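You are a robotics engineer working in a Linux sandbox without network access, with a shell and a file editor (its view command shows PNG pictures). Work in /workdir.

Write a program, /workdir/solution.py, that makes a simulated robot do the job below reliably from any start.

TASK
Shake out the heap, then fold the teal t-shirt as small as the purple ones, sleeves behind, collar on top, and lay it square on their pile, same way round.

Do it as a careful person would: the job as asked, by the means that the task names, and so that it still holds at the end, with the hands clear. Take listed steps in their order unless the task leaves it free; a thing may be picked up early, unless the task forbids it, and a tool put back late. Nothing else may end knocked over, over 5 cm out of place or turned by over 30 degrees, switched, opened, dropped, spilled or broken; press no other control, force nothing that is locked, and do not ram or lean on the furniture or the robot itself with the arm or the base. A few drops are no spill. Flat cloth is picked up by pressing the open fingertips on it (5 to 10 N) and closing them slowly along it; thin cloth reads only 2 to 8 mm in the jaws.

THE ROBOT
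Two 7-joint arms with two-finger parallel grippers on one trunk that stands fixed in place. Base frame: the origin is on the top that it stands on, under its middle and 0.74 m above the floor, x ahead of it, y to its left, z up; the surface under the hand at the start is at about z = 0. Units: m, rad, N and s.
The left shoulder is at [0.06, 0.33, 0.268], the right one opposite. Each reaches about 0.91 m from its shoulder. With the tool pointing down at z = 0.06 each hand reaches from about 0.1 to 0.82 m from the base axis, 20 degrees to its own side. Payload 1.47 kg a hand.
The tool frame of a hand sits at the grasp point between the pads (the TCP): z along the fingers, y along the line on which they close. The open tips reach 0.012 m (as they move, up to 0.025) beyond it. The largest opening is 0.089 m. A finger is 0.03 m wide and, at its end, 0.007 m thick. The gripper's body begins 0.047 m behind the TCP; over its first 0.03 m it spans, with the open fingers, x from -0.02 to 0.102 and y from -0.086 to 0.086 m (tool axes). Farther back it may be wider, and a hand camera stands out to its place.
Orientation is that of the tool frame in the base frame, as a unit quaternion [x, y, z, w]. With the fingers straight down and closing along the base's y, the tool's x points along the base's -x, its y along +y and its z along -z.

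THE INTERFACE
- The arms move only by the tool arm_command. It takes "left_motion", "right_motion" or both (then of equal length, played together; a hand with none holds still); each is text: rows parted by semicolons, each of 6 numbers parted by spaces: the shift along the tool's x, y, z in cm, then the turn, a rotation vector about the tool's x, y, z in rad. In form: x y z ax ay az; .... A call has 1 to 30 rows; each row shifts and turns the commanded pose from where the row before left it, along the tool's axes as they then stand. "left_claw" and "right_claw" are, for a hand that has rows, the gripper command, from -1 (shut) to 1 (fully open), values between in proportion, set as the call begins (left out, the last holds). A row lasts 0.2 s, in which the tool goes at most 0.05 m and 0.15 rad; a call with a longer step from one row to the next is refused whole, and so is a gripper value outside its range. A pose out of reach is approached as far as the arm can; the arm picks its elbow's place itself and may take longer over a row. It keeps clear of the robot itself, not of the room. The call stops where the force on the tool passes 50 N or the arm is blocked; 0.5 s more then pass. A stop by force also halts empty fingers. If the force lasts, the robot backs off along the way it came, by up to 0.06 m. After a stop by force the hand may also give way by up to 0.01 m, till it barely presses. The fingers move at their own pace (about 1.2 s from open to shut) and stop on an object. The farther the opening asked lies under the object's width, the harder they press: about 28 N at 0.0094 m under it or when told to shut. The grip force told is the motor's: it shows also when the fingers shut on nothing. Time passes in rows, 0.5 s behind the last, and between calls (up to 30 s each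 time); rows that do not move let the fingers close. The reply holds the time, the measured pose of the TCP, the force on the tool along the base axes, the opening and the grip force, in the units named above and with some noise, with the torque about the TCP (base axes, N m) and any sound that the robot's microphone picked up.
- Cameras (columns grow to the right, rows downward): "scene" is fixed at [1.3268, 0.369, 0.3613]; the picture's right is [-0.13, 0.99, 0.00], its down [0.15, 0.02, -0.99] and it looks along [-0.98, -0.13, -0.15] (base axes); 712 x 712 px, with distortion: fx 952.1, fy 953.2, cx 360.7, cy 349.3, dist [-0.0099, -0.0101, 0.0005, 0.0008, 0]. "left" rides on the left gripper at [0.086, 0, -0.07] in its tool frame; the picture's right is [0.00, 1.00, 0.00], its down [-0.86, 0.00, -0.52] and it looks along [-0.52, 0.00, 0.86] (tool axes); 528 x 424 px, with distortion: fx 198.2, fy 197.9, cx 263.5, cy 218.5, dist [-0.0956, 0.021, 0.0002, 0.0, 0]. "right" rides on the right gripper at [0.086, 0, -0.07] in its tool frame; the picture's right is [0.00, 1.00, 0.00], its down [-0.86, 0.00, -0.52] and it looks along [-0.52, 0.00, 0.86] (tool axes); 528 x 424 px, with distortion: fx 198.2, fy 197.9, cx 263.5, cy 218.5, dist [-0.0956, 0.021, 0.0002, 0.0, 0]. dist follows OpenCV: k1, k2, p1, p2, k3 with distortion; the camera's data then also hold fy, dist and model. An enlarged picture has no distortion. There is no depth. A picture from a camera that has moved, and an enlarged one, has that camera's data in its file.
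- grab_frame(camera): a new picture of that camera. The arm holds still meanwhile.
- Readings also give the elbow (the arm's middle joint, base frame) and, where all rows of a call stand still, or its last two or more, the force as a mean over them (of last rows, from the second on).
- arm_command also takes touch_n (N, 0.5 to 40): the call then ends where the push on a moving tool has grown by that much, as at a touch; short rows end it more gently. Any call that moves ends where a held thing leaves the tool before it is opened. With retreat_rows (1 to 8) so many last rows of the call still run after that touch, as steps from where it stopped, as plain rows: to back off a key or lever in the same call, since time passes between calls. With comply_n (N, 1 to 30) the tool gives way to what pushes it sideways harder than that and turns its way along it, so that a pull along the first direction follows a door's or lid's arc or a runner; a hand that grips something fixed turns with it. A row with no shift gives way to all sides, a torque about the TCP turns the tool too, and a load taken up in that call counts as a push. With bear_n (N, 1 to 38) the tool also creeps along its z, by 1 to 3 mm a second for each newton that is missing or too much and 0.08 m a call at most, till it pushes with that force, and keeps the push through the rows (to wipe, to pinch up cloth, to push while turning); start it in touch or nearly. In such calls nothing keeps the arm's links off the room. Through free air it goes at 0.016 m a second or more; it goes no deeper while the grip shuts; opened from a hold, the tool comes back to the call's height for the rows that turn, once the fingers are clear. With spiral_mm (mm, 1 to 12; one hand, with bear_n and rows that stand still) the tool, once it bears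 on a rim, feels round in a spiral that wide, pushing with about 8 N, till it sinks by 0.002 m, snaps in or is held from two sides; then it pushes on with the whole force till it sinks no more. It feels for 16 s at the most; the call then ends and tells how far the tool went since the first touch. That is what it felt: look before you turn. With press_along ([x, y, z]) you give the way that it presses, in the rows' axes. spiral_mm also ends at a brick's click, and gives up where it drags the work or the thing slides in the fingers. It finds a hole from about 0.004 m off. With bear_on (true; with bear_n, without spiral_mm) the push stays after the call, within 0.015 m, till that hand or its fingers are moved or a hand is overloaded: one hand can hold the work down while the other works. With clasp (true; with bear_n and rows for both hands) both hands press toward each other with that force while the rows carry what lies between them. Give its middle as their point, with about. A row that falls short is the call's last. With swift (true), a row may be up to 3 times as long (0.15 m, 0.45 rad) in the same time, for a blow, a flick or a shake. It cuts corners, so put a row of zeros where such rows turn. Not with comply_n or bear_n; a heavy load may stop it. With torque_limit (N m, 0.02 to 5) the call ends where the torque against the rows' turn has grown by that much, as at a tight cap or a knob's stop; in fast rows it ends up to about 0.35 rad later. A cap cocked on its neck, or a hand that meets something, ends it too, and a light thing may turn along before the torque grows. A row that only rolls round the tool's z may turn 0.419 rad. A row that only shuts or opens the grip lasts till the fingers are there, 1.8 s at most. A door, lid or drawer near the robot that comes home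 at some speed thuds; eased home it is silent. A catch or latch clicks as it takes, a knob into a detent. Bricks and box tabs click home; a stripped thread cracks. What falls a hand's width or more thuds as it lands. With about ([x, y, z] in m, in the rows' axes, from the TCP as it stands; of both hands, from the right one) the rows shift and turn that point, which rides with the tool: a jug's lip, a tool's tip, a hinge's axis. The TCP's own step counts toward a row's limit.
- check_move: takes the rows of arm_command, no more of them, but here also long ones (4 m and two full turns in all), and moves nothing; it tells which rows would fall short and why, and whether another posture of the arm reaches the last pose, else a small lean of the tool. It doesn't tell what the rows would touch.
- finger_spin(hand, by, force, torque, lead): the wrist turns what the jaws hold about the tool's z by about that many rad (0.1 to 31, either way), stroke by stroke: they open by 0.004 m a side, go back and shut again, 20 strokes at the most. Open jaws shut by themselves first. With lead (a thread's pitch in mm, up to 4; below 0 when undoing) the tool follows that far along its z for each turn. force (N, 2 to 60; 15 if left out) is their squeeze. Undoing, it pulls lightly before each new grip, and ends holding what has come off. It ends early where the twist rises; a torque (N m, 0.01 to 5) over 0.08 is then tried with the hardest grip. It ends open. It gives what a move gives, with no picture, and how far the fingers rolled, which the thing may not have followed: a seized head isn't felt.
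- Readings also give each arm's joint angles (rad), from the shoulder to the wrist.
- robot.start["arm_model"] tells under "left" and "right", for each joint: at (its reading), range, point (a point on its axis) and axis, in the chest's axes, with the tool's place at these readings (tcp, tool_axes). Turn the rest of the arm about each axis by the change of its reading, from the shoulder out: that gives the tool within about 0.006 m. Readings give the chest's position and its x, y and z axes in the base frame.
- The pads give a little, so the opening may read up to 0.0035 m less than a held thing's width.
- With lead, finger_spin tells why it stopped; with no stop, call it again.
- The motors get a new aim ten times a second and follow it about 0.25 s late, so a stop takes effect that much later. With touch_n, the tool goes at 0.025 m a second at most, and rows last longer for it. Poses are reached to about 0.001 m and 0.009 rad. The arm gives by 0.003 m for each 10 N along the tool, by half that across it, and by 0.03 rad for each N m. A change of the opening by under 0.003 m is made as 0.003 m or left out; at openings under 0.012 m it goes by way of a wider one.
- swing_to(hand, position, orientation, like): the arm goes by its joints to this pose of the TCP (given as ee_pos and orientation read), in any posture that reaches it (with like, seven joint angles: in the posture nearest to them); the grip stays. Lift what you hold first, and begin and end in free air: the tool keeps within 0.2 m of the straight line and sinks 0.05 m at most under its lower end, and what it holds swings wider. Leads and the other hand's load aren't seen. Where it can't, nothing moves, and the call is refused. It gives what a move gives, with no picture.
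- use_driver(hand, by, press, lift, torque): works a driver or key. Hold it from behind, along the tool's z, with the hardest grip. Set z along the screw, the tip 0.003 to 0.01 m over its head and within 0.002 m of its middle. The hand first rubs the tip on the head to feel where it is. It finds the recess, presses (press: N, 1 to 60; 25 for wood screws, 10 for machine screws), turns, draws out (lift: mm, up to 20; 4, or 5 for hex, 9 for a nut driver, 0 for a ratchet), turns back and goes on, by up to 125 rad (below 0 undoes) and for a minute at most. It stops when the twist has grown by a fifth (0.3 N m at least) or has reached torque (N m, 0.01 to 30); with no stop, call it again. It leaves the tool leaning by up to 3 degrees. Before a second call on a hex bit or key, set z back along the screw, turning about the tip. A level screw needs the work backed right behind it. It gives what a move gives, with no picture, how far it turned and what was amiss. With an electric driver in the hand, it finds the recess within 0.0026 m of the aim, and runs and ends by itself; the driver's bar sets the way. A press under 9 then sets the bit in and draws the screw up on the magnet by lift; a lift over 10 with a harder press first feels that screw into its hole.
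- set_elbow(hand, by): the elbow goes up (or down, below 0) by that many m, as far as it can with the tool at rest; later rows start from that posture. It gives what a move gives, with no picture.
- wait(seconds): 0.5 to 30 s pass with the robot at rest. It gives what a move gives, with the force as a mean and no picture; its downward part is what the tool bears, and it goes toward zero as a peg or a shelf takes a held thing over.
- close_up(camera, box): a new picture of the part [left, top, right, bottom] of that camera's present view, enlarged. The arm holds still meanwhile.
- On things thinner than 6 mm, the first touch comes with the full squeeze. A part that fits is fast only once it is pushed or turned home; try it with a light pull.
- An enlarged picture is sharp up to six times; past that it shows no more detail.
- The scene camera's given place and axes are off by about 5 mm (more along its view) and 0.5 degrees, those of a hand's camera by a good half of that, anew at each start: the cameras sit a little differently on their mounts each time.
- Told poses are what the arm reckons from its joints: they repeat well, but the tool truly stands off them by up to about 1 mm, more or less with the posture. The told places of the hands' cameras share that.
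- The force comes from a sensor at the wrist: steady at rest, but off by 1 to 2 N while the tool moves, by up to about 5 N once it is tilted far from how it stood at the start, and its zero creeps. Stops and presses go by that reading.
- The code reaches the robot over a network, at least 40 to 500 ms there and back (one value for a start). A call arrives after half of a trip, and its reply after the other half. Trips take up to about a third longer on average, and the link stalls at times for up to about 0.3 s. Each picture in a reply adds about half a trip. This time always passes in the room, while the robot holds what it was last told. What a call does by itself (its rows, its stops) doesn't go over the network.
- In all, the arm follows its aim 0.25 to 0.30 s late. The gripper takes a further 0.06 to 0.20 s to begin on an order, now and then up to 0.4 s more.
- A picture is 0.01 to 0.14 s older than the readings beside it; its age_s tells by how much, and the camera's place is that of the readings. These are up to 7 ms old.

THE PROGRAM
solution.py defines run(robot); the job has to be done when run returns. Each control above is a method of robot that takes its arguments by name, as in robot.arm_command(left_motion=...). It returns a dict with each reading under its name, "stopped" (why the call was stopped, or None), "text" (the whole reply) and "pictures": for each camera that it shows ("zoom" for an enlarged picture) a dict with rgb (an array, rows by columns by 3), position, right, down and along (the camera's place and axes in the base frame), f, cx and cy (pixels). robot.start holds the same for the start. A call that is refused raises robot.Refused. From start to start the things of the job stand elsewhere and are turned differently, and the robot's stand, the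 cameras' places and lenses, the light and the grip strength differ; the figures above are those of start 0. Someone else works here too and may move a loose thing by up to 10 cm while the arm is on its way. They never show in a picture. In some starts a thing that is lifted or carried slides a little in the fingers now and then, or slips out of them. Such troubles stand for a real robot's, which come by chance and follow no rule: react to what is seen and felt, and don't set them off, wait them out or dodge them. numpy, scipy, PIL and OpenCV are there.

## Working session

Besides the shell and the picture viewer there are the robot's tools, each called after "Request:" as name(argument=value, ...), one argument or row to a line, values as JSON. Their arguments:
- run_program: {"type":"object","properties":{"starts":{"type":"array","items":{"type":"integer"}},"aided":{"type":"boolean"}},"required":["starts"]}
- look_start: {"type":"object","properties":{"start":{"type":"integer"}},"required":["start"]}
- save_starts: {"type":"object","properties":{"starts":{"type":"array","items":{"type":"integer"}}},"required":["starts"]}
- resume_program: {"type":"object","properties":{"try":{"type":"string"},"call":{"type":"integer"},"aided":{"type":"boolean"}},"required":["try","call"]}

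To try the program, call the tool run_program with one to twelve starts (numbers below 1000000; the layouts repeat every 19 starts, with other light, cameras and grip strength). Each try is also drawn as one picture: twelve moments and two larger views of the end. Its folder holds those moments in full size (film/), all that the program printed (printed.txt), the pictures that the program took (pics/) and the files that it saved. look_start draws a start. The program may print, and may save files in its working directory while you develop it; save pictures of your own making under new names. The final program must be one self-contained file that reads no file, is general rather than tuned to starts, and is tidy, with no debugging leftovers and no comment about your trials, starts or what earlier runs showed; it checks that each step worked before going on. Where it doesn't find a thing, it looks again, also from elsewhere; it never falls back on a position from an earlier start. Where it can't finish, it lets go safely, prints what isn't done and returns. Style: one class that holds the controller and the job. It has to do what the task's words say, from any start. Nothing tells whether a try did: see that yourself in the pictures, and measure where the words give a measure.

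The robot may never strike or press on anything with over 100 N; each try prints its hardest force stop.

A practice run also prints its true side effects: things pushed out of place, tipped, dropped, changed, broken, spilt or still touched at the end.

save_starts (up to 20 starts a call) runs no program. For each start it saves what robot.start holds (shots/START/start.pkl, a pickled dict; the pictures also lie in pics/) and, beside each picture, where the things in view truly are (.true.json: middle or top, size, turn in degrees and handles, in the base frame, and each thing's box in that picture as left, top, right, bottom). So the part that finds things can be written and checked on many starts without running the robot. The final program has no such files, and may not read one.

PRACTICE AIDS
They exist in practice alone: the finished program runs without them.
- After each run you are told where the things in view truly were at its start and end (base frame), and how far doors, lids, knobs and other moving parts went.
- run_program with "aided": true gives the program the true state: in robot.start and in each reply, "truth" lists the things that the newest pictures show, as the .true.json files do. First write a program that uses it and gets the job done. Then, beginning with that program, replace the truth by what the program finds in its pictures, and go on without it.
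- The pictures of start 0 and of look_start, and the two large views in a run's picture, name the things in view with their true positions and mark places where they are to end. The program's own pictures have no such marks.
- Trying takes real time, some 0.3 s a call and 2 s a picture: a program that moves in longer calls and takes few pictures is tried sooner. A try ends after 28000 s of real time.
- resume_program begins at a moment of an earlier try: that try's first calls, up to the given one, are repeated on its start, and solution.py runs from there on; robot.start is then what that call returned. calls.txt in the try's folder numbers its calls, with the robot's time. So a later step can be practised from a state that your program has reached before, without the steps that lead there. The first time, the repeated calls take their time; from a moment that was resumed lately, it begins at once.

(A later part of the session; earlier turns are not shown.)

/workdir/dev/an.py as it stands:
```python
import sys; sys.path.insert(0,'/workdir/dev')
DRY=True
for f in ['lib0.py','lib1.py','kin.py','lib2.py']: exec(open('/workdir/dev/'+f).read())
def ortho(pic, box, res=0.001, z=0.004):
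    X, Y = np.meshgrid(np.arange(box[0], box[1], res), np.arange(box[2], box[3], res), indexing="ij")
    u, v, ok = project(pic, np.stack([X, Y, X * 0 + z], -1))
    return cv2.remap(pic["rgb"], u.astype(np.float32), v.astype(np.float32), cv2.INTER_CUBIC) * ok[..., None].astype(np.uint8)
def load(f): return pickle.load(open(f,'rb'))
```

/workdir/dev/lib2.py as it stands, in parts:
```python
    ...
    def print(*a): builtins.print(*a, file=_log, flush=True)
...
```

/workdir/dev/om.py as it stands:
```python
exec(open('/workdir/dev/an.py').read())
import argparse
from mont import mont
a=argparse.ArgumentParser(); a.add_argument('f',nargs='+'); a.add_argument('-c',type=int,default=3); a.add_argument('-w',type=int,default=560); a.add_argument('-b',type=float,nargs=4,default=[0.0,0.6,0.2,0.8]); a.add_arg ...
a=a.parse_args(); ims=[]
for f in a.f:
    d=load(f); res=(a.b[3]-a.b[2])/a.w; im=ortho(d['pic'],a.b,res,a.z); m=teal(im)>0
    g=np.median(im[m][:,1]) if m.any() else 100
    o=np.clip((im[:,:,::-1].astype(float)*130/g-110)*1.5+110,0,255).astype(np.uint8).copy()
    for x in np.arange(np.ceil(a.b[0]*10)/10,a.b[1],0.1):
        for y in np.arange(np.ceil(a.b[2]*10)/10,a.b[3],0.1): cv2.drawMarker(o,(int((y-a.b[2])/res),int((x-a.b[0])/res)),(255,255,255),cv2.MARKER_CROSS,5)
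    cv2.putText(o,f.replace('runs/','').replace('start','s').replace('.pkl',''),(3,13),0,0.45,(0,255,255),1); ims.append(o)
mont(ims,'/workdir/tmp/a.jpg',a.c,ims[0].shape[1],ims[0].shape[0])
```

```bash
cd /workdir; python3 dev/om.py runs/021_start11/v_0*.pkl -c 4 -w 440 -b 0.02 0.62 0.2 0.82; cat runs/021_start11/log.txt | cut -c1-200 | sed -n '/fold_in_half/,$p'; ls runs/021_start11 runs/021_start11/pics
```

```text
> fold_in_half [plan Fit(O=(0.176,0.675) th=-60 n=0 off=1.000 sc=0.908)] 
> pinch [{1:[(0.312,0.289,0.033 y30 l12@30) (-0.499,0.866)] 0:[(0.445,0.359,0.033 y30 l8@-150) (-0.499,0.866)]} 0.044 0.500] 
  #66 t=263.0/268 swi l p=[0.457 0.366 0.133] F=[-0.4  0.1  0. ] w=0.0888 e=[0.11 0.34 0.56] q=[ 0.  -0.  -0.1  2.3  0.1  1.   0.4]
  #67 t=265.0/269 swi r p=[0.294 0.279 0.132] F=[ 0.3  0.2 -0.1] w=0.0251 e=[ 0.13 -0.13  0.48] q=[ 1.2  0.6  0.   1.5 -0.2  0.9  0.8]
  #68 t=267.3/273 arm l p=[0.445 0.359 0.033] F=[-0.4  0.1  0.3] w=0.0439 e=[0.16 0.33 0.55] q=[ 0.   0.2 -0.1  2.4  0.1  0.6  0.3]
  #68 t=267.3/273 arm r p=[0.312 0.289 0.034] F=[ 0.1 -0.1 -0.3] w=0.0446 e=[ 0.15 -0.1   0.44] q=[ 1.2  0.8  0.   1.5 -0.2  0.7  0.8]
  #69 t=268.6/278 arm r p=[0.312 0.29  0.028] F=[-0.6 -0.6  3.7] w=0.0446 e=[ 0.15 -0.1   0.43] q=[ 1.2  0.8  0.   1.5 -0.2  0.7  0.8]
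  #70 t=270.8/287 arm r p=[0.301 0.31  0.029] F=[-1.  -0.7  6.7] w=0.0036 e=[ 0.14 -0.09  0.42] q=[ 1.2  0.9  0.   1.4 -0.2  0.7  0.9]
  #71 t=272.1/294 arm l p=[0.446 0.359 0.028] F=[-1.1  1.   4.9] w=0.0446 e=[0.17 0.33 0.55] q=[ 0.   0.2 -0.1  2.4  0.1  0.6  0.3]
  #72 t=274.3/306 arm l p=[0.436 0.378 0.028] F=[ 0.1 -0.2  7.3] w=0.0026 e=[0.16 0.34 0.55] q=[-0.   0.2 -0.1  2.5  0.1  0.6  0.3]
  #73 t=278.0/323 arm l p=[0.6   0.09  0.105] F=[-0.4  0.2 -0.2] w=0.0026 e=[0.26 0.26 0.48] q=[0.3 0.6 0.1 1.6 0.1 1.1 0.9]
  #73 t=278.0/323 arm r p=[0.467 0.019 0.105] F=[-0.3  0.  -0.5] w=0.0036 e=[ 0.16 -0.25  0.54] q=[ 0.7  0.3  0.   2.2 -0.1  0.5  0.3]
  #74 t=281.3/339 arm l p=[0.448 0.359 0.047] F=[-0.6  0.   0.4] w=0.0026 e=[0.16 0.33 0.55] q=[ 0.   0.2 -0.1  2.4  0.1  0.7  0.3]
  #74 t=281.3/339 arm r p=[0.313 0.291 0.045] F=[ 0.   0.2 -0.1] w=0.0036 e=[ 0.15 -0.1   0.44] q=[ 1.2  0.8  0.1  1.5 -0.3  0.7  0.9]
  #75 t=282.5/344 arm l p=[0.448 0.359 0.047] F=[-0.5  0.3  0.2] w=0.0248 e=[0.16 0.33 0.55] q=[ 0.   0.2 -0.1  2.4  0.1  0.7  0.3]
  #75 t=282.5/344 arm r p=[0.313 0.291 0.045] F=[0.  0.5 0. ] w=0.0244 e=[ 0.15 -0.1   0.44] q=[ 1.2  0.8  0.1  1.5 -0.3  0.7  0.9]
  #76 t=284.0/349 arm l p=[0.439 0.388 0.137] F=[-0.5  0.3 -0.1] w=0.0248 e=[0.09 0.34 0.56] q=[-0.  -0.1 -0.2  2.4  0.   1.   0.3]
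  #76 t=284.0/349 arm r p=[0.289 0.312 0.135] F=[ 0.1  0.2 -0.4] w=0.0244 e=[ 0.14 -0.11  0.46] q=[ 1.2  0.7  0.1  1.4 -0.2  0.9  0.9]
> lay_on_pile [(0.499,-0.866)] 
  #77 t=286.0/351 swi r p=[0.33 0.03 0.34] F=[-0.1  0.  -0.2] w=0.0244 e=[ 0.03 -0.34  0.56] q=[ 0.8 -0.3  0.1  2.1  0.   1.1 -0. ]
  #78 t=287.9/351 arm r p=[0.33 0.03 0.34] F=[ 0.1  0.1 -0.5] w=0.0888 e=[ 0.03 -0.34  0.56] q=[ 0.8 -0.3  0.1  2.1  0.   1.1 -0. ]
  #79 PIC v_07 right {'own_corners': [[0.319, 0.359, 0.01], [0.393, 0.401, 0.016], [0.406, 0.288, 0.005], [0.441, 0.276, 0.028]], 'neck': [0.371, 0.361, 0.009], 'top_z': 0.04, 'lies_open': 0.3}
= find_pile [(0.336,0.009) (0.992,0.129)]
  #80 t=289.6/353 swi r p=[ 0.4  -0.1   0.35] F=[ 0.1 -0.1 -0.5] w=0.0888 e=[ 0.04 -0.33  0.57] q=[ 0.4 -0.2  0.2  1.9  0.   1.4 -0. ]
  #81 t=291.1/354 swi l p=[0.32 0.5  0.45] F=[-0.2  0.2 -0.3] w=0.0248 e=[-0.06  0.27  0.53] q=[-0.5 -0.7 -0.   2.  -0.   1.6  0. ]
  #82 t=293.0/355 arm l p=[0.321 0.5   0.45 ] F=[-0.5  0.2  0. ] w=0.0888 e=[-0.06  0.27  0.53] q=[-0.5 -0.7 -0.   2.  -0.   1.6  0. ]
  #83 PIC v_08 left {'own_corners': [[0.319, 0.359, 0.01], [0.393, 0.401, 0.016], [0.406, 0.288, 0.005], [0.441, 0.276, 0.028]], 'neck': [0.371, 0.361, 0.009], 'top_z': 0.04, 'lies_open': 0.3}
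> pinch [{1:[(0.385,0.153,0.033 y28 l12@28) (-0.476,0.879)] 0:[(0.506,0.223,0.033 y28 l8@-152) (-0.476,0.879)]} 0.044 0.500] 
  #84 t=295.1/357 swi l p=[0.518 0.23  0.132] F=[-0.5  0.2 -0.3] w=0.0888 e=[0.17 0.31 0.54] q=[0.2 0.2 0.  2.1 0.1 1.  0.6]
  #85 t=297.6/359 swi r p=[0.367 0.142 0.133] F=[ 0.   0.1 -0.6] w=0.0888 e=[ 0.13 -0.21  0.53] q=[ 1.   0.3 -0.   2.  -0.2  0.7  0.6]
  #86 t=299.2/362 arm l p=[0.507 0.224 0.034] F=[-0.9  0.9  3.9] w=0.0446 e=[0.21 0.3  0.52] q=[0.2 0.4 0.  2.2 0.1 0.7 0.6]
  #86 t=299.2/362 arm r p=[0.386 0.154 0.035] F=[0.  0.2 2.2] w=0.0436 e=[ 0.16 -0.16  0.49] q=[ 1.   0.5 -0.   2.  -0.2  0.5  0.7]
  #87 t=300.4/368 arm r p=[0.386 0.154 0.035] F=[-1.9 -2.3  8.2] w=0.0439 e=[ 0.16 -0.16  0.49] q=[ 1.   0.5 -0.   2.  -0.2  0.5  0.7]
  #88 t=302.1/378 arm r p=[0.377 0.174 0.035] F=[0.9 0.3 4.3] w=0.0043 e=[ 0.16 -0.15  0.48] q=[ 1.1  0.6 -0.   1.9 -0.2  0.5  0.7]
  #89 t=303.4/385 arm l p=[0.507 0.224 0.033] F=[-1.4  1.1  5.9] w=0.0446 e=[0.21 0.3  0.52] q=[0.2 0.4 0.  2.2 0.1 0.7 0.6]
  #90 t=305.1/397 arm l p=[0.498 0.242 0.036] F=[-1.  -0.7  9.9] w=0.0063 e=[0.2  0.31 0.53] q=[0.2 0.3 0.  2.2 0.1 0.7 0.6]
  #91 t=310.3/430 arm l p=[0.345 0.084 0.327] F=[-0.6  0.1 -0.4] w=0.0053 e=[-0.04  0.32  0.55] q=[ 0.1 -0.5  0.4  2.2  0.3  1.3  2.1]
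  #91 t=310.3/430 arm r p=[ 0.364 -0.055  0.327] F=[-0.2  0.3 -0.9] w=0.0036 e=[ 0.04 -0.37  0.56] q=[ 0.9 -0.3 -0.2  2.1  0.1  1.2 -1. ]
  #92 t=312.8/442 arm l p=[0.226 0.067 0.26 ] F=[-0.7  0.2 -0.5] w=0.0053 e=[-0.13  0.35  0.5 ] q=[ 0.3 -0.8  0.5  2.5  0.5  1.3  2.2]
  #92 t=312.8/442 arm r p=[ 0.246 -0.07   0.26 ] F=[ 0.   0.  -0.9] w=0.0036 e=[-0.02 -0.44  0.53] q=[ 0.9 -0.7 -0.1  2.6  0.1  1.1 -0.9]
  #93 t=315.1/467 arm l p=[0.431 0.094 0.092] F=[-1.7  0.   0.8] w=0.0050 e=[0.2  0.31 0.53] q=[-0.   0.3  0.5  2.1  0.2  1.   2. ]
  #93 t=315.1/467 arm r p=[ 0.45  -0.044  0.09 ] F=[-0.4  0.  -0.3] w=0.0036 e=[ 0.2  -0.22  0.51] q=[ 0.8  0.5 -0.4  1.8  0.5  1.2 -1.5]
  #94 t=316.4/474 arm l p=[0.431 0.094 0.092] F=[-0.7  0.1 -0.3] w=0.0248 e=[0.2  0.31 0.53] q=[-0.   0.3  0.5  2.1  0.2  1.   2. ]
  #94 t=316.4/474 arm r p=[ 0.45  -0.044  0.09 ] F=[-0.4  0.2 -0.8] w=0.0248 e=[ 0.2  -0.22  0.51] q=[ 0.8  0.5 -0.4  1.8  0.5  1.2 -1.5]
  #95 t=317.7/479 arm l p=[0.474 0.106 0.182] F=[-0.7  0.2 -0.5] w=0.0248 e=[0.19 0.31 0.54] q=[-0.1  0.3  0.4  1.8  0.2  1.3  2. ]
  #95 t=317.7/479 arm r p=[ 0.495 -0.049  0.18 ] F=[-0.9  0.8 -1.5] w=0.0248 e=[ 0.21 -0.23  0.5 ] q=[ 0.7  0.5 -0.4  1.6  0.5  1.5 -1.4]
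  #96 t=320.9/480 swi l p=[0.249 0.75  0.35 ] F=[-0.7  0.2 -0.1] w=0.0248 e=[0.07 0.36 0.56] q=[-0.9 -0.1 -0.3  1.8 -0.   1.4 -0. ]
  #97 t=323.3/481 swi r p=[0.33 0.03 0.34] F=[ 0.   0.1 -1. ] w=0.0248 e=[ 0.03 -0.34  0.56] q=[ 0.8 -0.3  0.2  2.1  0.   1.1 -0. ]
  #98 t=325.2/482 arm r p=[0.33  0.03  0.341] F=[-0.2  0.1 -1. ] w=0.0888 e=[ 0.03 -0.34  0.56] q=[ 0.8 -0.3  0.2  2.1  0.   1.1 -0. ]
  #99 PIC v_09 right {'own_corners': [[0.229, -0.07, 0.064], [0.208, 0.071, 0.064], [0.319, 0.031, 0.056], [0.314, 0.01, 0.057]], 'neck': [0.257, 0.013, 0.056], 'top_z': 0.083, 'lies_open': 0.32}
  #100 PIC v_10 scene {'own_corners': [[0.229, -0.07, 0.064], [0.208, 0.071, 0.064], [0.319, 0.031, 0.056], [0.314, 0.01, 0.057]], 'neck': [0.257, 0.013, 0.056], 'top_z': 0.083, 'lies_open': 0.32}
runs/021_start11:
calls.txt
film
film.png
log.txt
pics
printed.txt
solution.py
v_01.pkl
v_02.pkl
v_03.pkl
v_04.pkl
v_05.pkl
v_06.pkl
v_07.pkl
v_08.pkl
v_09.pkl
v_10.pkl

runs/021_start11/pics:
095_zoom.json
095_zoom.png
122_zoom.json
122_zoom.png
134_zoom.json
134_zoom.png
145_zoom.json
145_zoom.png
156_zoom.json
156_zoom.png
168_zoom.json
168_zoom.png
183_zoom.json
183_zoom.png
188_zoom.json
188_zoom.png
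205_zoom.json
205_zoom.png
206_zoom.json
206_zoom.png
```

View /workdir/tmp/a.jpg

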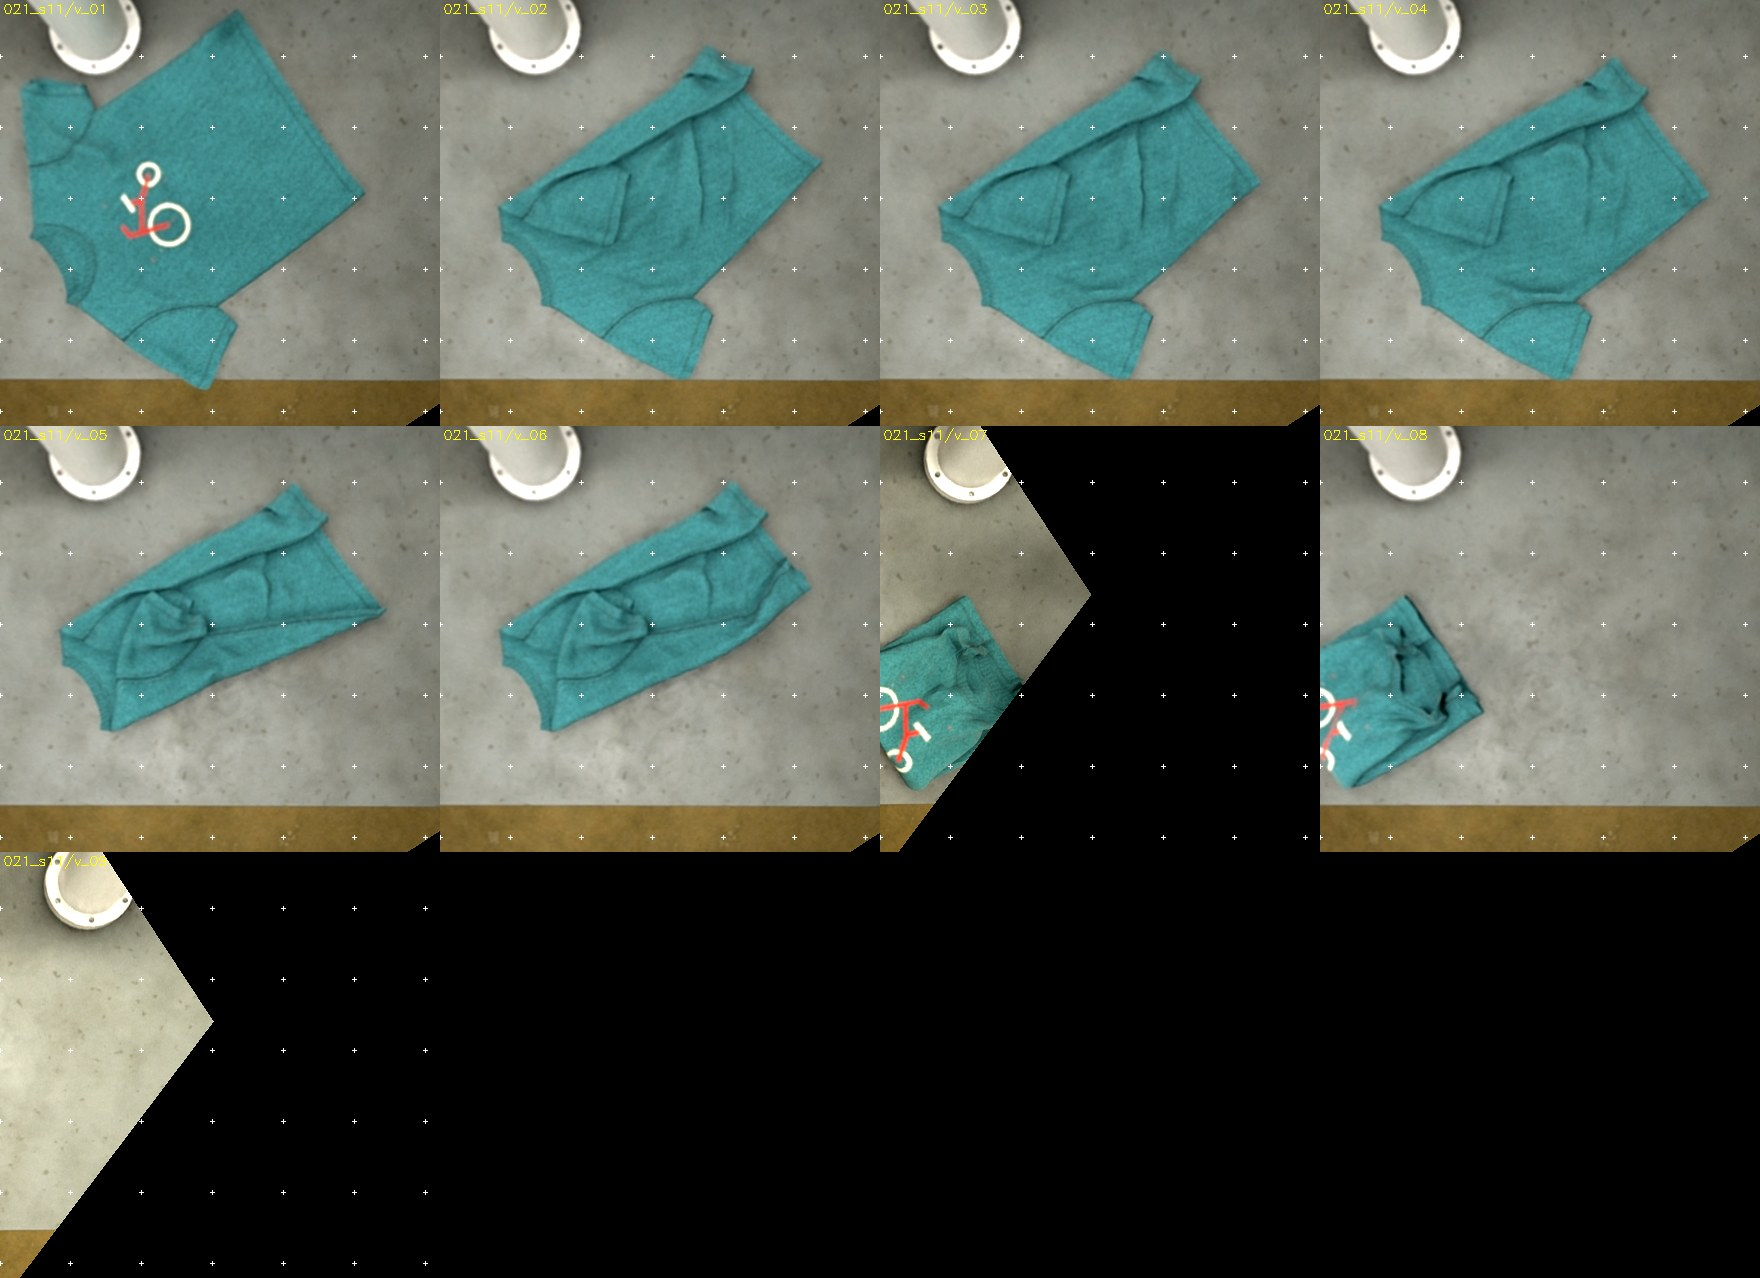

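View /workdir/runs/021_start11/film.png

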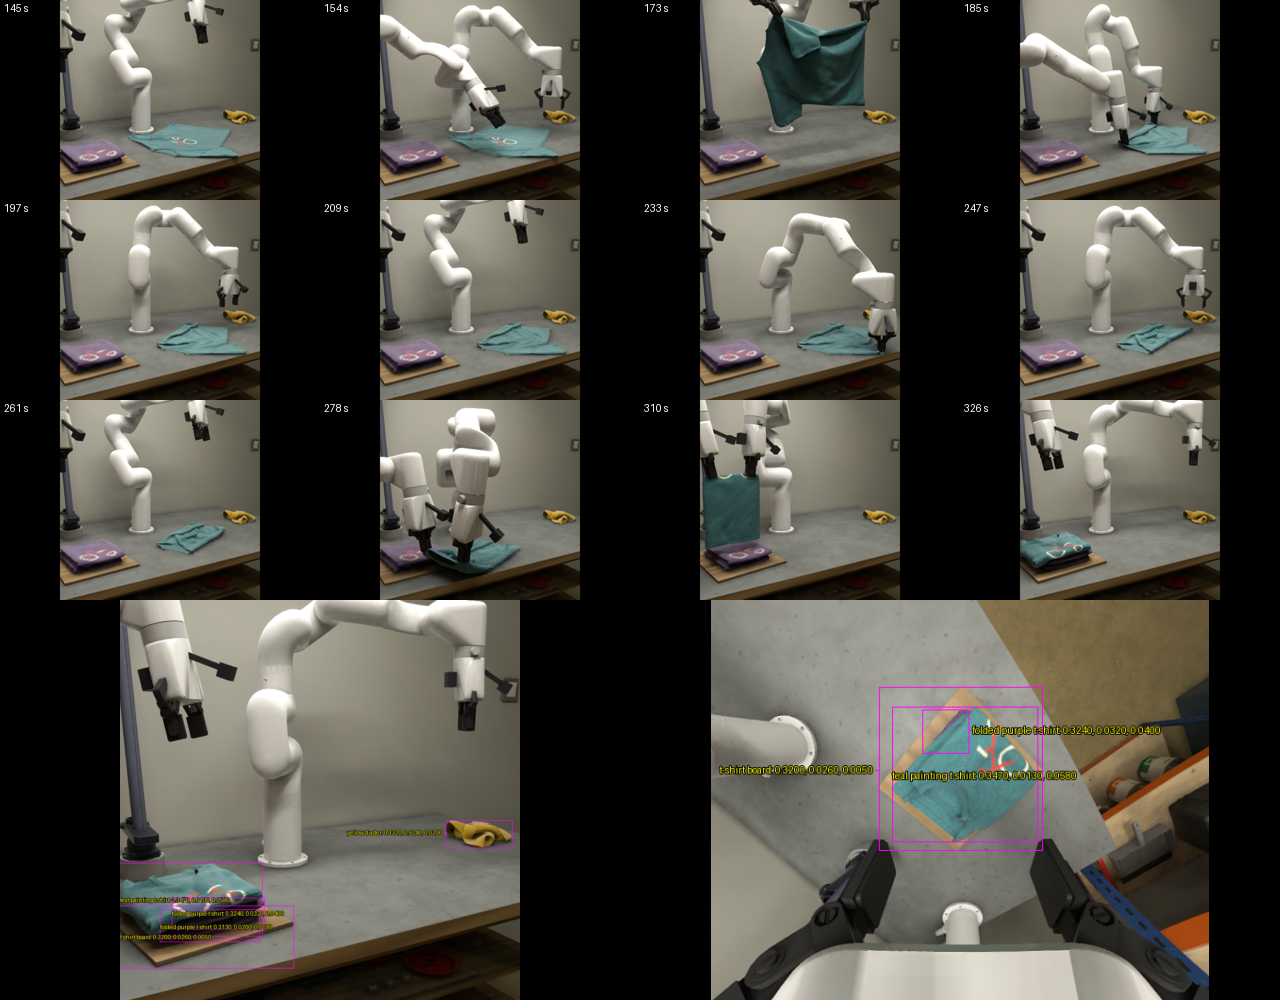

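```bash
cd /workdir; python3 dev/om.py runs/021_start11/v_07.pkl runs/021_start11/v_09.pkl -c 2 -w 700 -b 0.15 0.55 -0.17 0.23 -z 0.065; cp tmp/a.jpg tmp/b.jpg;  python3 dev/om.py runs/021_start11/v_07.pkl runs/021_start11/v_08.pkl -c 2 -w 700 -b 0.2 0.6 0.08 0.48 -z 0.02; python3 -c "
import cv2,numpy as np
a=cv2.imread('tmp/a.jpg');b=cv2.imread('tmp/b.jpg');c=cv2.imread('runs/021_start11/pics/206_zoom.png'); c=cv2.resize(c,(int(c.shape[1]*500/c.shape[0]),500)); c=np.pad(c,((0,0),(0,a.shape[1]-c.shape[1]),(0,0)))
cv2.imwrite('tmp/a.jpg',np.vstack([a,b,c]))"; python3 - <<'P'
import pickle
d=pickle.load(open('/workdir/runs/021_start11/v_09.pkl','rb'))
for o in d['truth']: print(o)
P
```

```text
{'name': 'teal painting t-shirt', 'centre': [0.347, 0.013, 0.058], 'corners': [[0.451, -0.072, 0.049], [0.427, 0.121, 0.057], [0.205, 0.104, 0.058], [0.242, -0.095, 0.028]], 'top_z': 0.083, 'own_corners': [[0.229, -0.07, 0.064], [0.208, 0.071, 0.064], [0.319, 0.031, 0.056], [0.314, 0.01, 0.057]], 'lies_open': 0.32, 'neck': [0.257, 0.013, 0.056]}
{'name': 'folded purple t-shirt', 'centre': [0.324, 0.032, 0.04], 'size': [0.189, 0.229, 0.021], 'yaw': 101.0, 'tilt': 0, 'foot_top_z': [0.03, 0.051]}
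{'name': 'folded purple t-shirt', 'centre': [0.313, 0.02, 0.019], 'size': [0.189, 0.229, 0.021], 'yaw': 98.0, 'tilt': 0, 'foot_top_z': [0.007, 0.031]}
{'name': 't-shirt board', 'centre': [0.32, 0.026, 0.005], 'size': [0.25, 0.29, 0.009], 'yaw': 99.0, 'tilt': 0, 'foot_top_z': [0.0, 0.009]}
{'name': 'yellow duster', 'centre': [0.132, 0.924, 0.02], 'corners': [[0.217, 0.862, 0.001], [0.189, 1.006, 0.01], [0.036, 0.97, 0.001], [0.06, 0.869, 0.027]], 'top_z': 0.053, 'own_corners': [[0.075, 0.893, 0.001], [0.036, 0.97, 0.001], [0.128, 0.898, 0.047], [0.19, 0.85, 0.001]], 'lies_open': 0.21}
```

View /workdir/tmp/a.jpg

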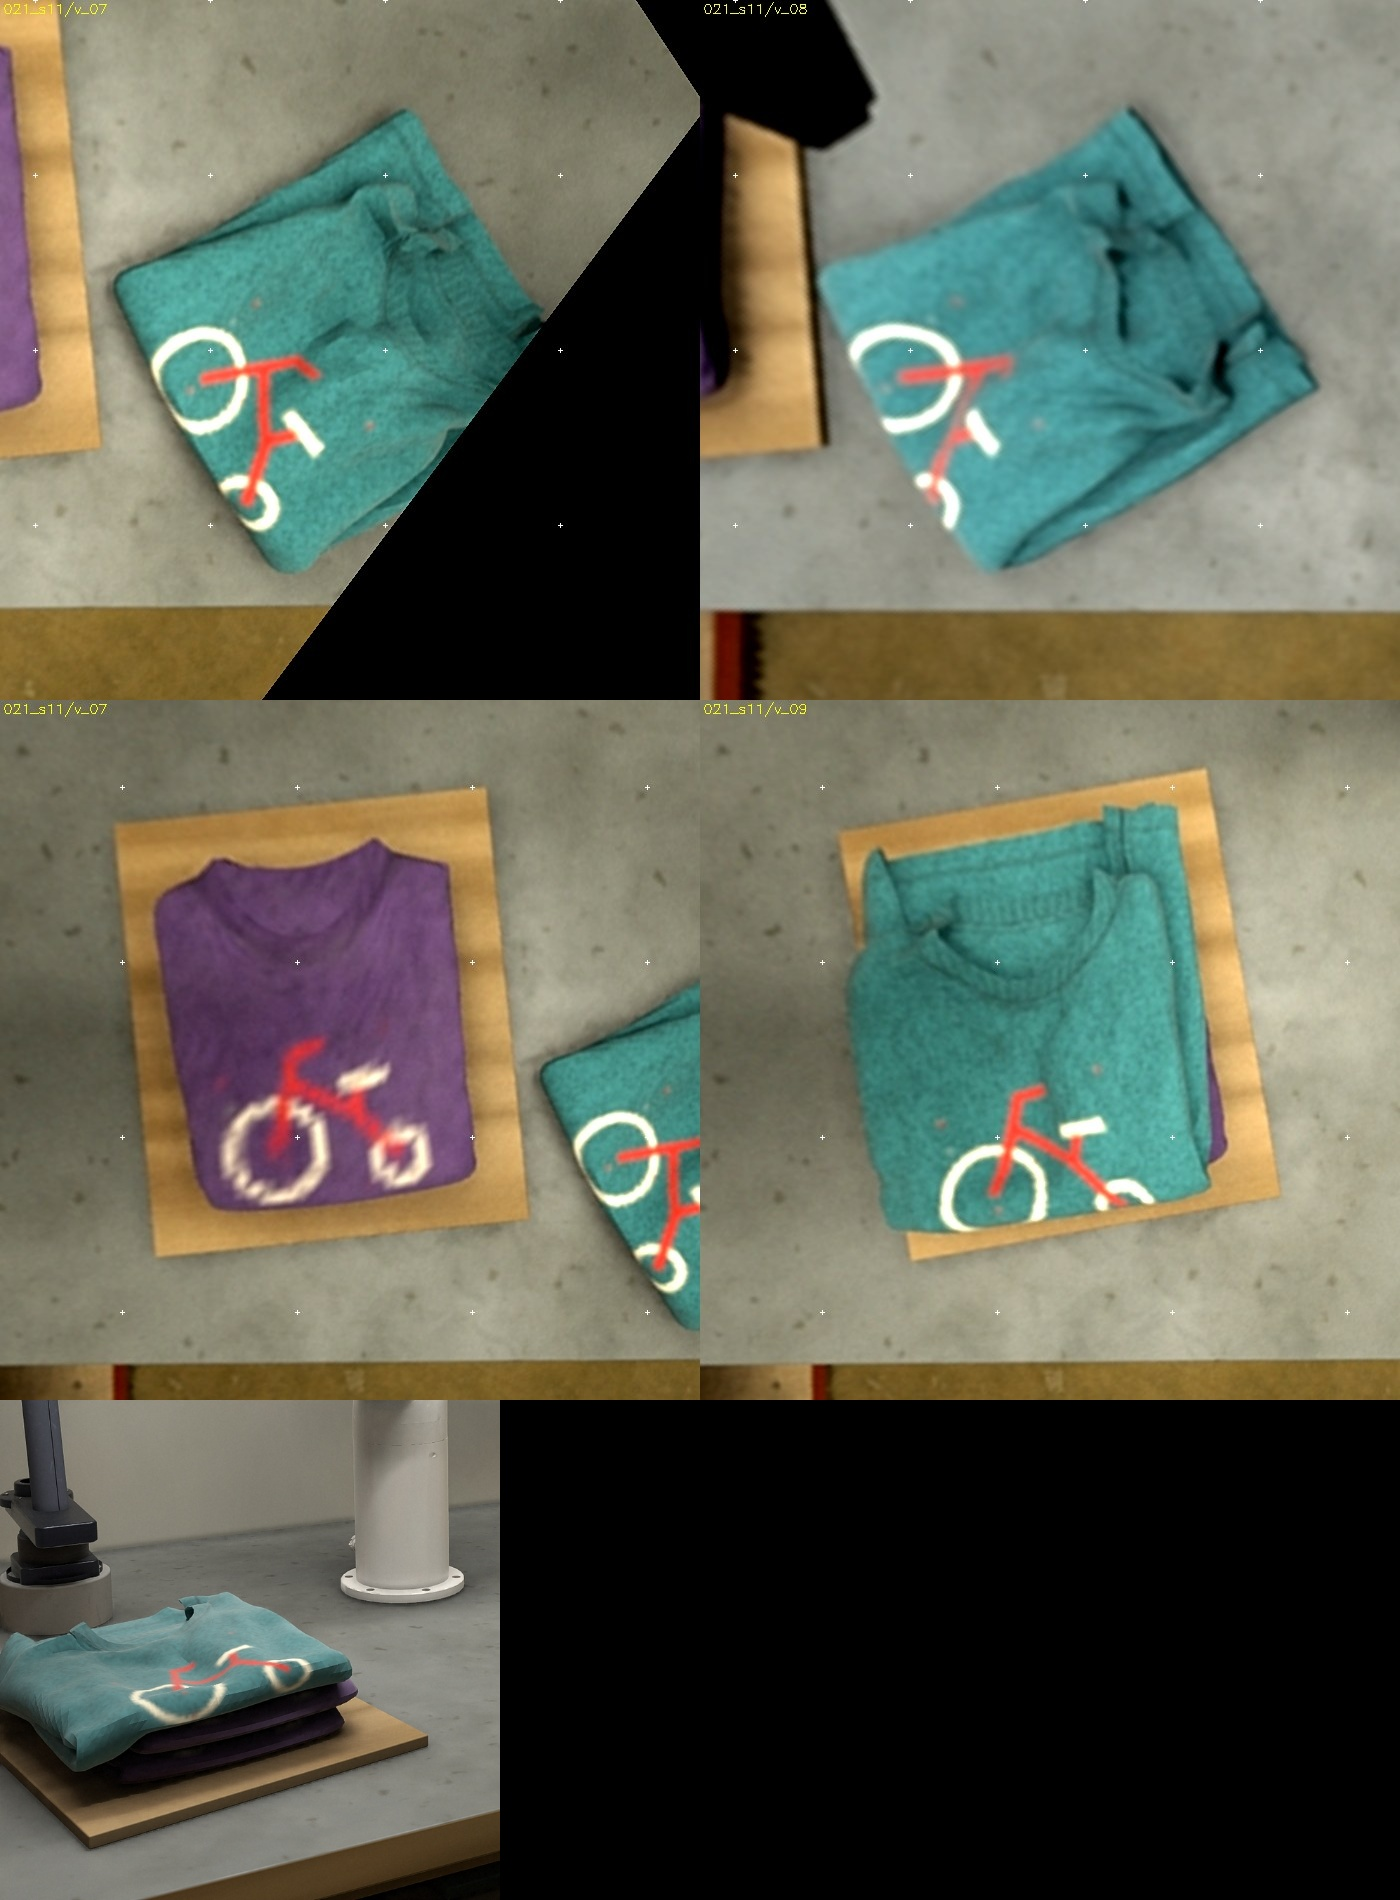

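```bash
cd /workdir; w/lg.sh 019; python3 dev/om.py runs/019_start{2,3}/v_*.pkl -c 8 -w 240 -b 0.0 0.62 0.15 0.87
```

```text
=== 019_start0: t=419.8/1947 elbow -0.08 FLAGS {'air'} | v01#3 DRAG | v02#15 SPREAD | v03#32 c(-162 0.94) SPREAD | v04#49 c(-154 0.93) SPREAD FOLD_FIRST_SIDE sm | v05#66 o(-60 0.95) o(-48 1.00) p910 SPREAD sm | v06#83 o(-73 0.51) !the shirt does not lie flat RECOVER | v07#90 c(133 0.87) DRAG | v08#102 SPREAD | v09#119 c(69 0.90) DRAG | v10#131 SPREAD | v11#152 c(-156 0.94) SPREAD FOLD_FIRST_SIDE sm | v12#169 o(-79 0.85) o(-61 1.00) p0 SPREAD sm | v13#186 o(-70 0.93) o(-74 1.00) | v14#196 o(-69 0.95) o(-67 1.00) n-0.066 n-0.107 SPREAD sm | v15#213 o(-54 0.66) !the shirt does not lie flat RECOVER | v16#221
=== 019_start1: t=283.7/1560 elbow -0.06 FLAGS {'air'} | v01#3 DRAG | v02#15 SPREAD !the fingers did not catch the cloth RECOVER | v03#39 DRAG | v04#51 SPREAD !the fingers did not catch the cloth RECOVER | v05#75 DRAG | v06#87 SPREAD !the fingers did not catch the cloth RECOVER | v07#111 DRAG | v08#123 SPREAD | v09#144 c(-7 0.91) SPREAD | v10#161
=== 019_start2: t=358.6/1694 elbow -0.06 FLAGS {'air'} | v01#3 DRAG | v02#15 SPREAD | v03#32 c(-14 0.91) SPREAD | v04#49 c(-159 0.95) SPREAD FOLD_FIRST_SIDE sm | v05#66 o(-91 0.71) !the shirt does not lie flat RECOVER | v06#73 c(-61 0.93) DRAG | v07#85 SPREAD | v08#102 c(-12 0.91) SPREAD | v09#119 c(-156 0.94) SPREAD FOLD_FIRST_SIDE sm | v10#136 o(-87 0.76) o(-57 0.93) | v11#146 o(-83 0.78) o(-77 0.87) | v12#156 o(-48 0.63) !the shirt does not lie flat RECOVER | v13#163 c(-72 0.88) DRAG | v14#176
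=== 019_start3: t=417.0/1899 elbow -0.06 FLAGS {'air', 'low'} | v01#3 DRAG | v02#15 SPREAD | v03#32 c(-14 0.92) SPREAD | v04#49 c(-157 0.95) SPREAD FOLD_FIRST_SIDE sm | v05#66 o(-83 0.81) o(-72 0.87) p0 SPREAD sm | v06#83 o(-76 0.88) o(-74 1.00) n-0.033 n-0.073 SPREAD sm | v07#108 o(-57 0.68) !the shirt does not lie flat RECOVER | v08#115 c(54 0.83) DRAG | v09#127 SPREAD | v10#144 c(160 0.89) DRAG | v11#156 SPREAD | v12#173 DRAG | v13#186
=== 019_start4: t=292.0/1417 elbow -0.06 FLAGS {'low'} | v01#3 DRAG | v02#15 SPREAD | v03#32 c(-15 0.88) SPREAD | v04#49 c(-86 0.87) DRAG | v05#61 SPREAD | v06#78 c(154 0.92) DRAG | v07#90 SPREAD | v08#107 c(-71 0.93) DRAG | v09#119 SPREAD | v10#136
=== 019_start5: t=416.7/1862 elbow -0.06 FLAGS set() | v01#3 DRAG | v02#15 DRAG | v03#27 SPREAD | v04#44 c(-27 0.83) DRAG | v05#56 SPREAD | v06#73 c(65 0.92) DRAG | v07#85 SPREAD | v08#102 c(-158 0.95) SPREAD FOLD_FIRST_SIDE sm | v09#119 o(-61 0.95) o(-50 1.00) p1070 SPREAD sm | v10#136 o(-60 0.95) o(-49 1.00) | v11#146 o(-60 0.98) o(-55 1.00) | v12#156 o(-64 0.95) o(-58 0.93) | v13#166 o(-69 0.93) o(-64 0.93) !the shirt does not lie flat RECOVER | v14#180 c(-75 0.94) DRAG | v15#193
=== 019_start6: t=381.1/1836 elbow -0.08 FLAGS {'air'} | v01#3 DRAG | v02#15 SPREAD | v03#32 c(-150 0.95) SPREAD FOLD_FIRST_SIDE sm | v04#49 o(-65 0.98) o(-56 1.00) p1024 SPREAD sm | v05#66 o(-62 0.85) o(-61 0.93) | v06#76 o(-61 0.83) o(-47 1.00) n-0.037 n-0.082 SPREAD sm | v07#97 o(-82 0.63) !the shirt does not lie flat RECOVER | v08#104 c(115 0.84) DRAG REF | v09#117 SPREAD | v10#134 DRAG | v11#150 SPREAD | v12#167 c(-24 0.83) DRAG | v13#179 SPREAD | v14#196
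=== 019_start8: t=439.6/1914 elbow -0.06 FLAGS {'low'} | v01#3 DRAG !the fingers did not catch the cloth RECOVER | v02#23 DRAG | v03#35 SPREAD | v04#52 DRAG | v05#64 SPREAD | v06#81 c(64 0.86) DRAG | v07#93 SPREAD | v08#110 c(-153 0.96) SPREAD FOLD_FIRST_SIDE sm | v09#127 o(-63 0.98) o(-53 1.00) p922 SPREAD sm | v10#144 o(-62 0.98) o(-73 1.00) | v11#154 o(-60 0.95) o(-56 1.00) n-0.057 n-0.097 SPREAD sm | v12#171 o(-65 0.88) o(-92 1.00) | v13#181 o(-60 0.98) o(-74 1.00) n-0.050 n-0.092 SPREAD sm | v14#198 o(-47 0.39) !the shirt does not lie flat RECOVER | v15#205 c(125 0.83) DRAG | v16#218
=== 019_start9: t=528.3/2098 elbow -0.06 FLAGS {'air', 'low'} | v01#3 DRAG | v02#15 DRAG | v03#27 SPREAD | v04#44 c(-95 0.94) SPREAD FOLD_FIRST_SIDE sm | v05#61 o(-60 1.00) o(-68 0.93) | v06#71 o(-60 1.00) o(-57 1.00) p0 SPREAD sm | v07#88 o(-70 0.98) o(-78 1.00) | v08#98 o(-70 0.95) o(-64 1.00) n-0.078 n-0.092 SPREAD sm | v09#115 o(-48 0.93) o(-49 1.00) | v10#125 o(-54 0.83) o(-65 1.00) | v11#135 o(-71 0.83) o(-81 0.93) | v12#145 o(-58 0.73) !the shirt does not lie flat RECOVER | v13#152 c(-94 0.90) DRAG | v14#164 SPREAD | v15#181 c(101 0.92) DRAG | v16#193 SPREAD | v17#210 c(-150 0.95) SPREAD FOLD_FIRST_SIDE sm | v18#227 o(-60 0.88) o(-67 0.93) | v19#237 o(-49 1.00) o(-54 0.93) | v20#247 o(-38 0.98) o(-47 0.93) | v21#257 o(-29 1.00) o(-39 0.93) !the shirt does not lie flat RECOVER | v22#272
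=== 019_start10: t=275.9/1427 elbow -0.11 FLAGS {'low'} | v01#3 DRAG | v02#15 SPREAD | v03#32 c(-161 0.96) SPREAD FOLD_FIRST_SIDE sm | v04#49 o(-62 0.98) o(-66 0.87) p951 SPREAD sm | v05#66 o(-60 0.95) o(-64 1.00) | v06#76 o(-59 0.93) o(-53 1.00) n-0.072 n-0.097 FOLD_SECOND_SIDE n-0.072 n-0.097 | v07#86 | v08#96 o(-52 0.88) FOLD_IN_HALF LAY_ON_PILE | v09#110 | v10#114 | v11#130 | v12#132
=== 019_start11: t=464.3/2155 elbow -0.06 FLAGS {'low'} | v01#3 DRAG | v02#15 SPREAD | v03#36 c(-14 0.90) SPREAD | v04#53 c(-154 0.93) SPREAD FOLD_FIRST_SIDE sm | v05#70 o(-63 0.98) o(-52 1.00) p1076 SPREAD sm | v06#87 o(-62 0.95) o(-74 1.00) | v07#97 o(-62 0.93) o(-57 1.00) n-0.072 n-0.104 FOLD_SECOND_SIDE n-0.072 n-0.104 | v08#107 | v09#117 o(-52 0.88) FOLD_IN_HALF !the cloth slipped out of the fingers RECOVER | v10#144 SPREAD !the fingers did not catch the cloth RECOVER | v11#168 DRAG | v12#180 SPREAD | v13#201 c(-34 0.89) SPREAD FOLD_FIRST_SIDE sm | v14#218 o(-93 0.71) !the shirt does not lie flat RECOVER | v15#225 DRAG | v16#238
=== 019_start13: t=283.6/1344 elbow -0.17 FLAGS {'low'} | v01#3 DRAG | v02#15 SPREAD | v03#32 c(-150 0.94) SPREAD FOLD_FIRST_SIDE sm | v04#49 o(-65 0.83) o(-62 0.93) | v05#59 o(-54 0.93) o(-54 1.00) p829 SPREAD sm | v06#76 o(-54 0.98) o(-72 1.00) | v07#86 o(-53 0.95) o(-57 1.00) n-0.084 n-0.107 FOLD_SECOND_SIDE n-0.084 n-0.107 | v08#96 | v09#106 o(-51 0.86) FOLD_IN_HALF LAY_ON_PILE | v10#120 | v11#124 | v12#140 ValueError: Found zero norm quaternions in `quat`.
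```

View /workdir/tmp/a.jpg

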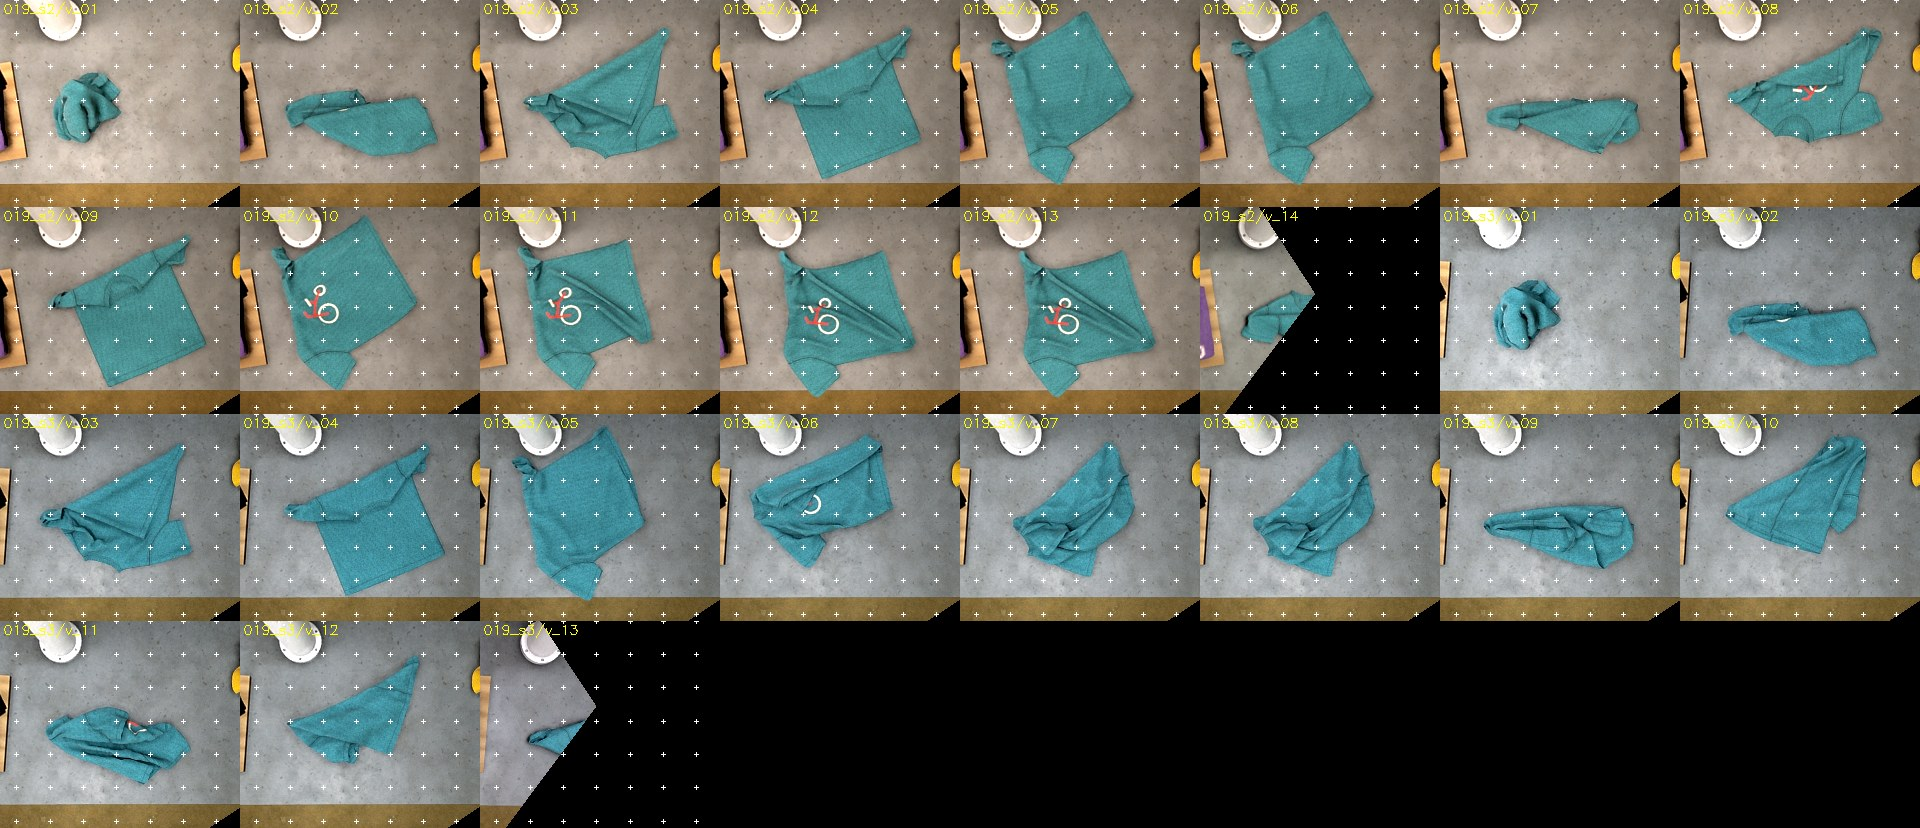

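```bash
cd /workdir; r=runs/019_start; python3 dev/om.py ${r}0/v_0{3,4,5}.pkl ${r}0/v_1{0,1,2}.pkl ${r}5/v_0{7,8,9}.pkl ${r}6/v_0{2,3,4}.pkl ${r}8/v_0{7,8,9}.pkl ${r}9/v_0{3,4,5}.pkl ${r}9/v_1{6,7,8}.pkl ${r}10/v_0{2,3,4}.pkl ${r}11/v_0{3,4,5}.pkl ${r}11/v_1{2,3,4}.pkl ${r}13/v_0{2,3,4}.pkl -c 6 -w 320 -b 0.0 0.62 0.15 0.87
```

```text
(no output)
```

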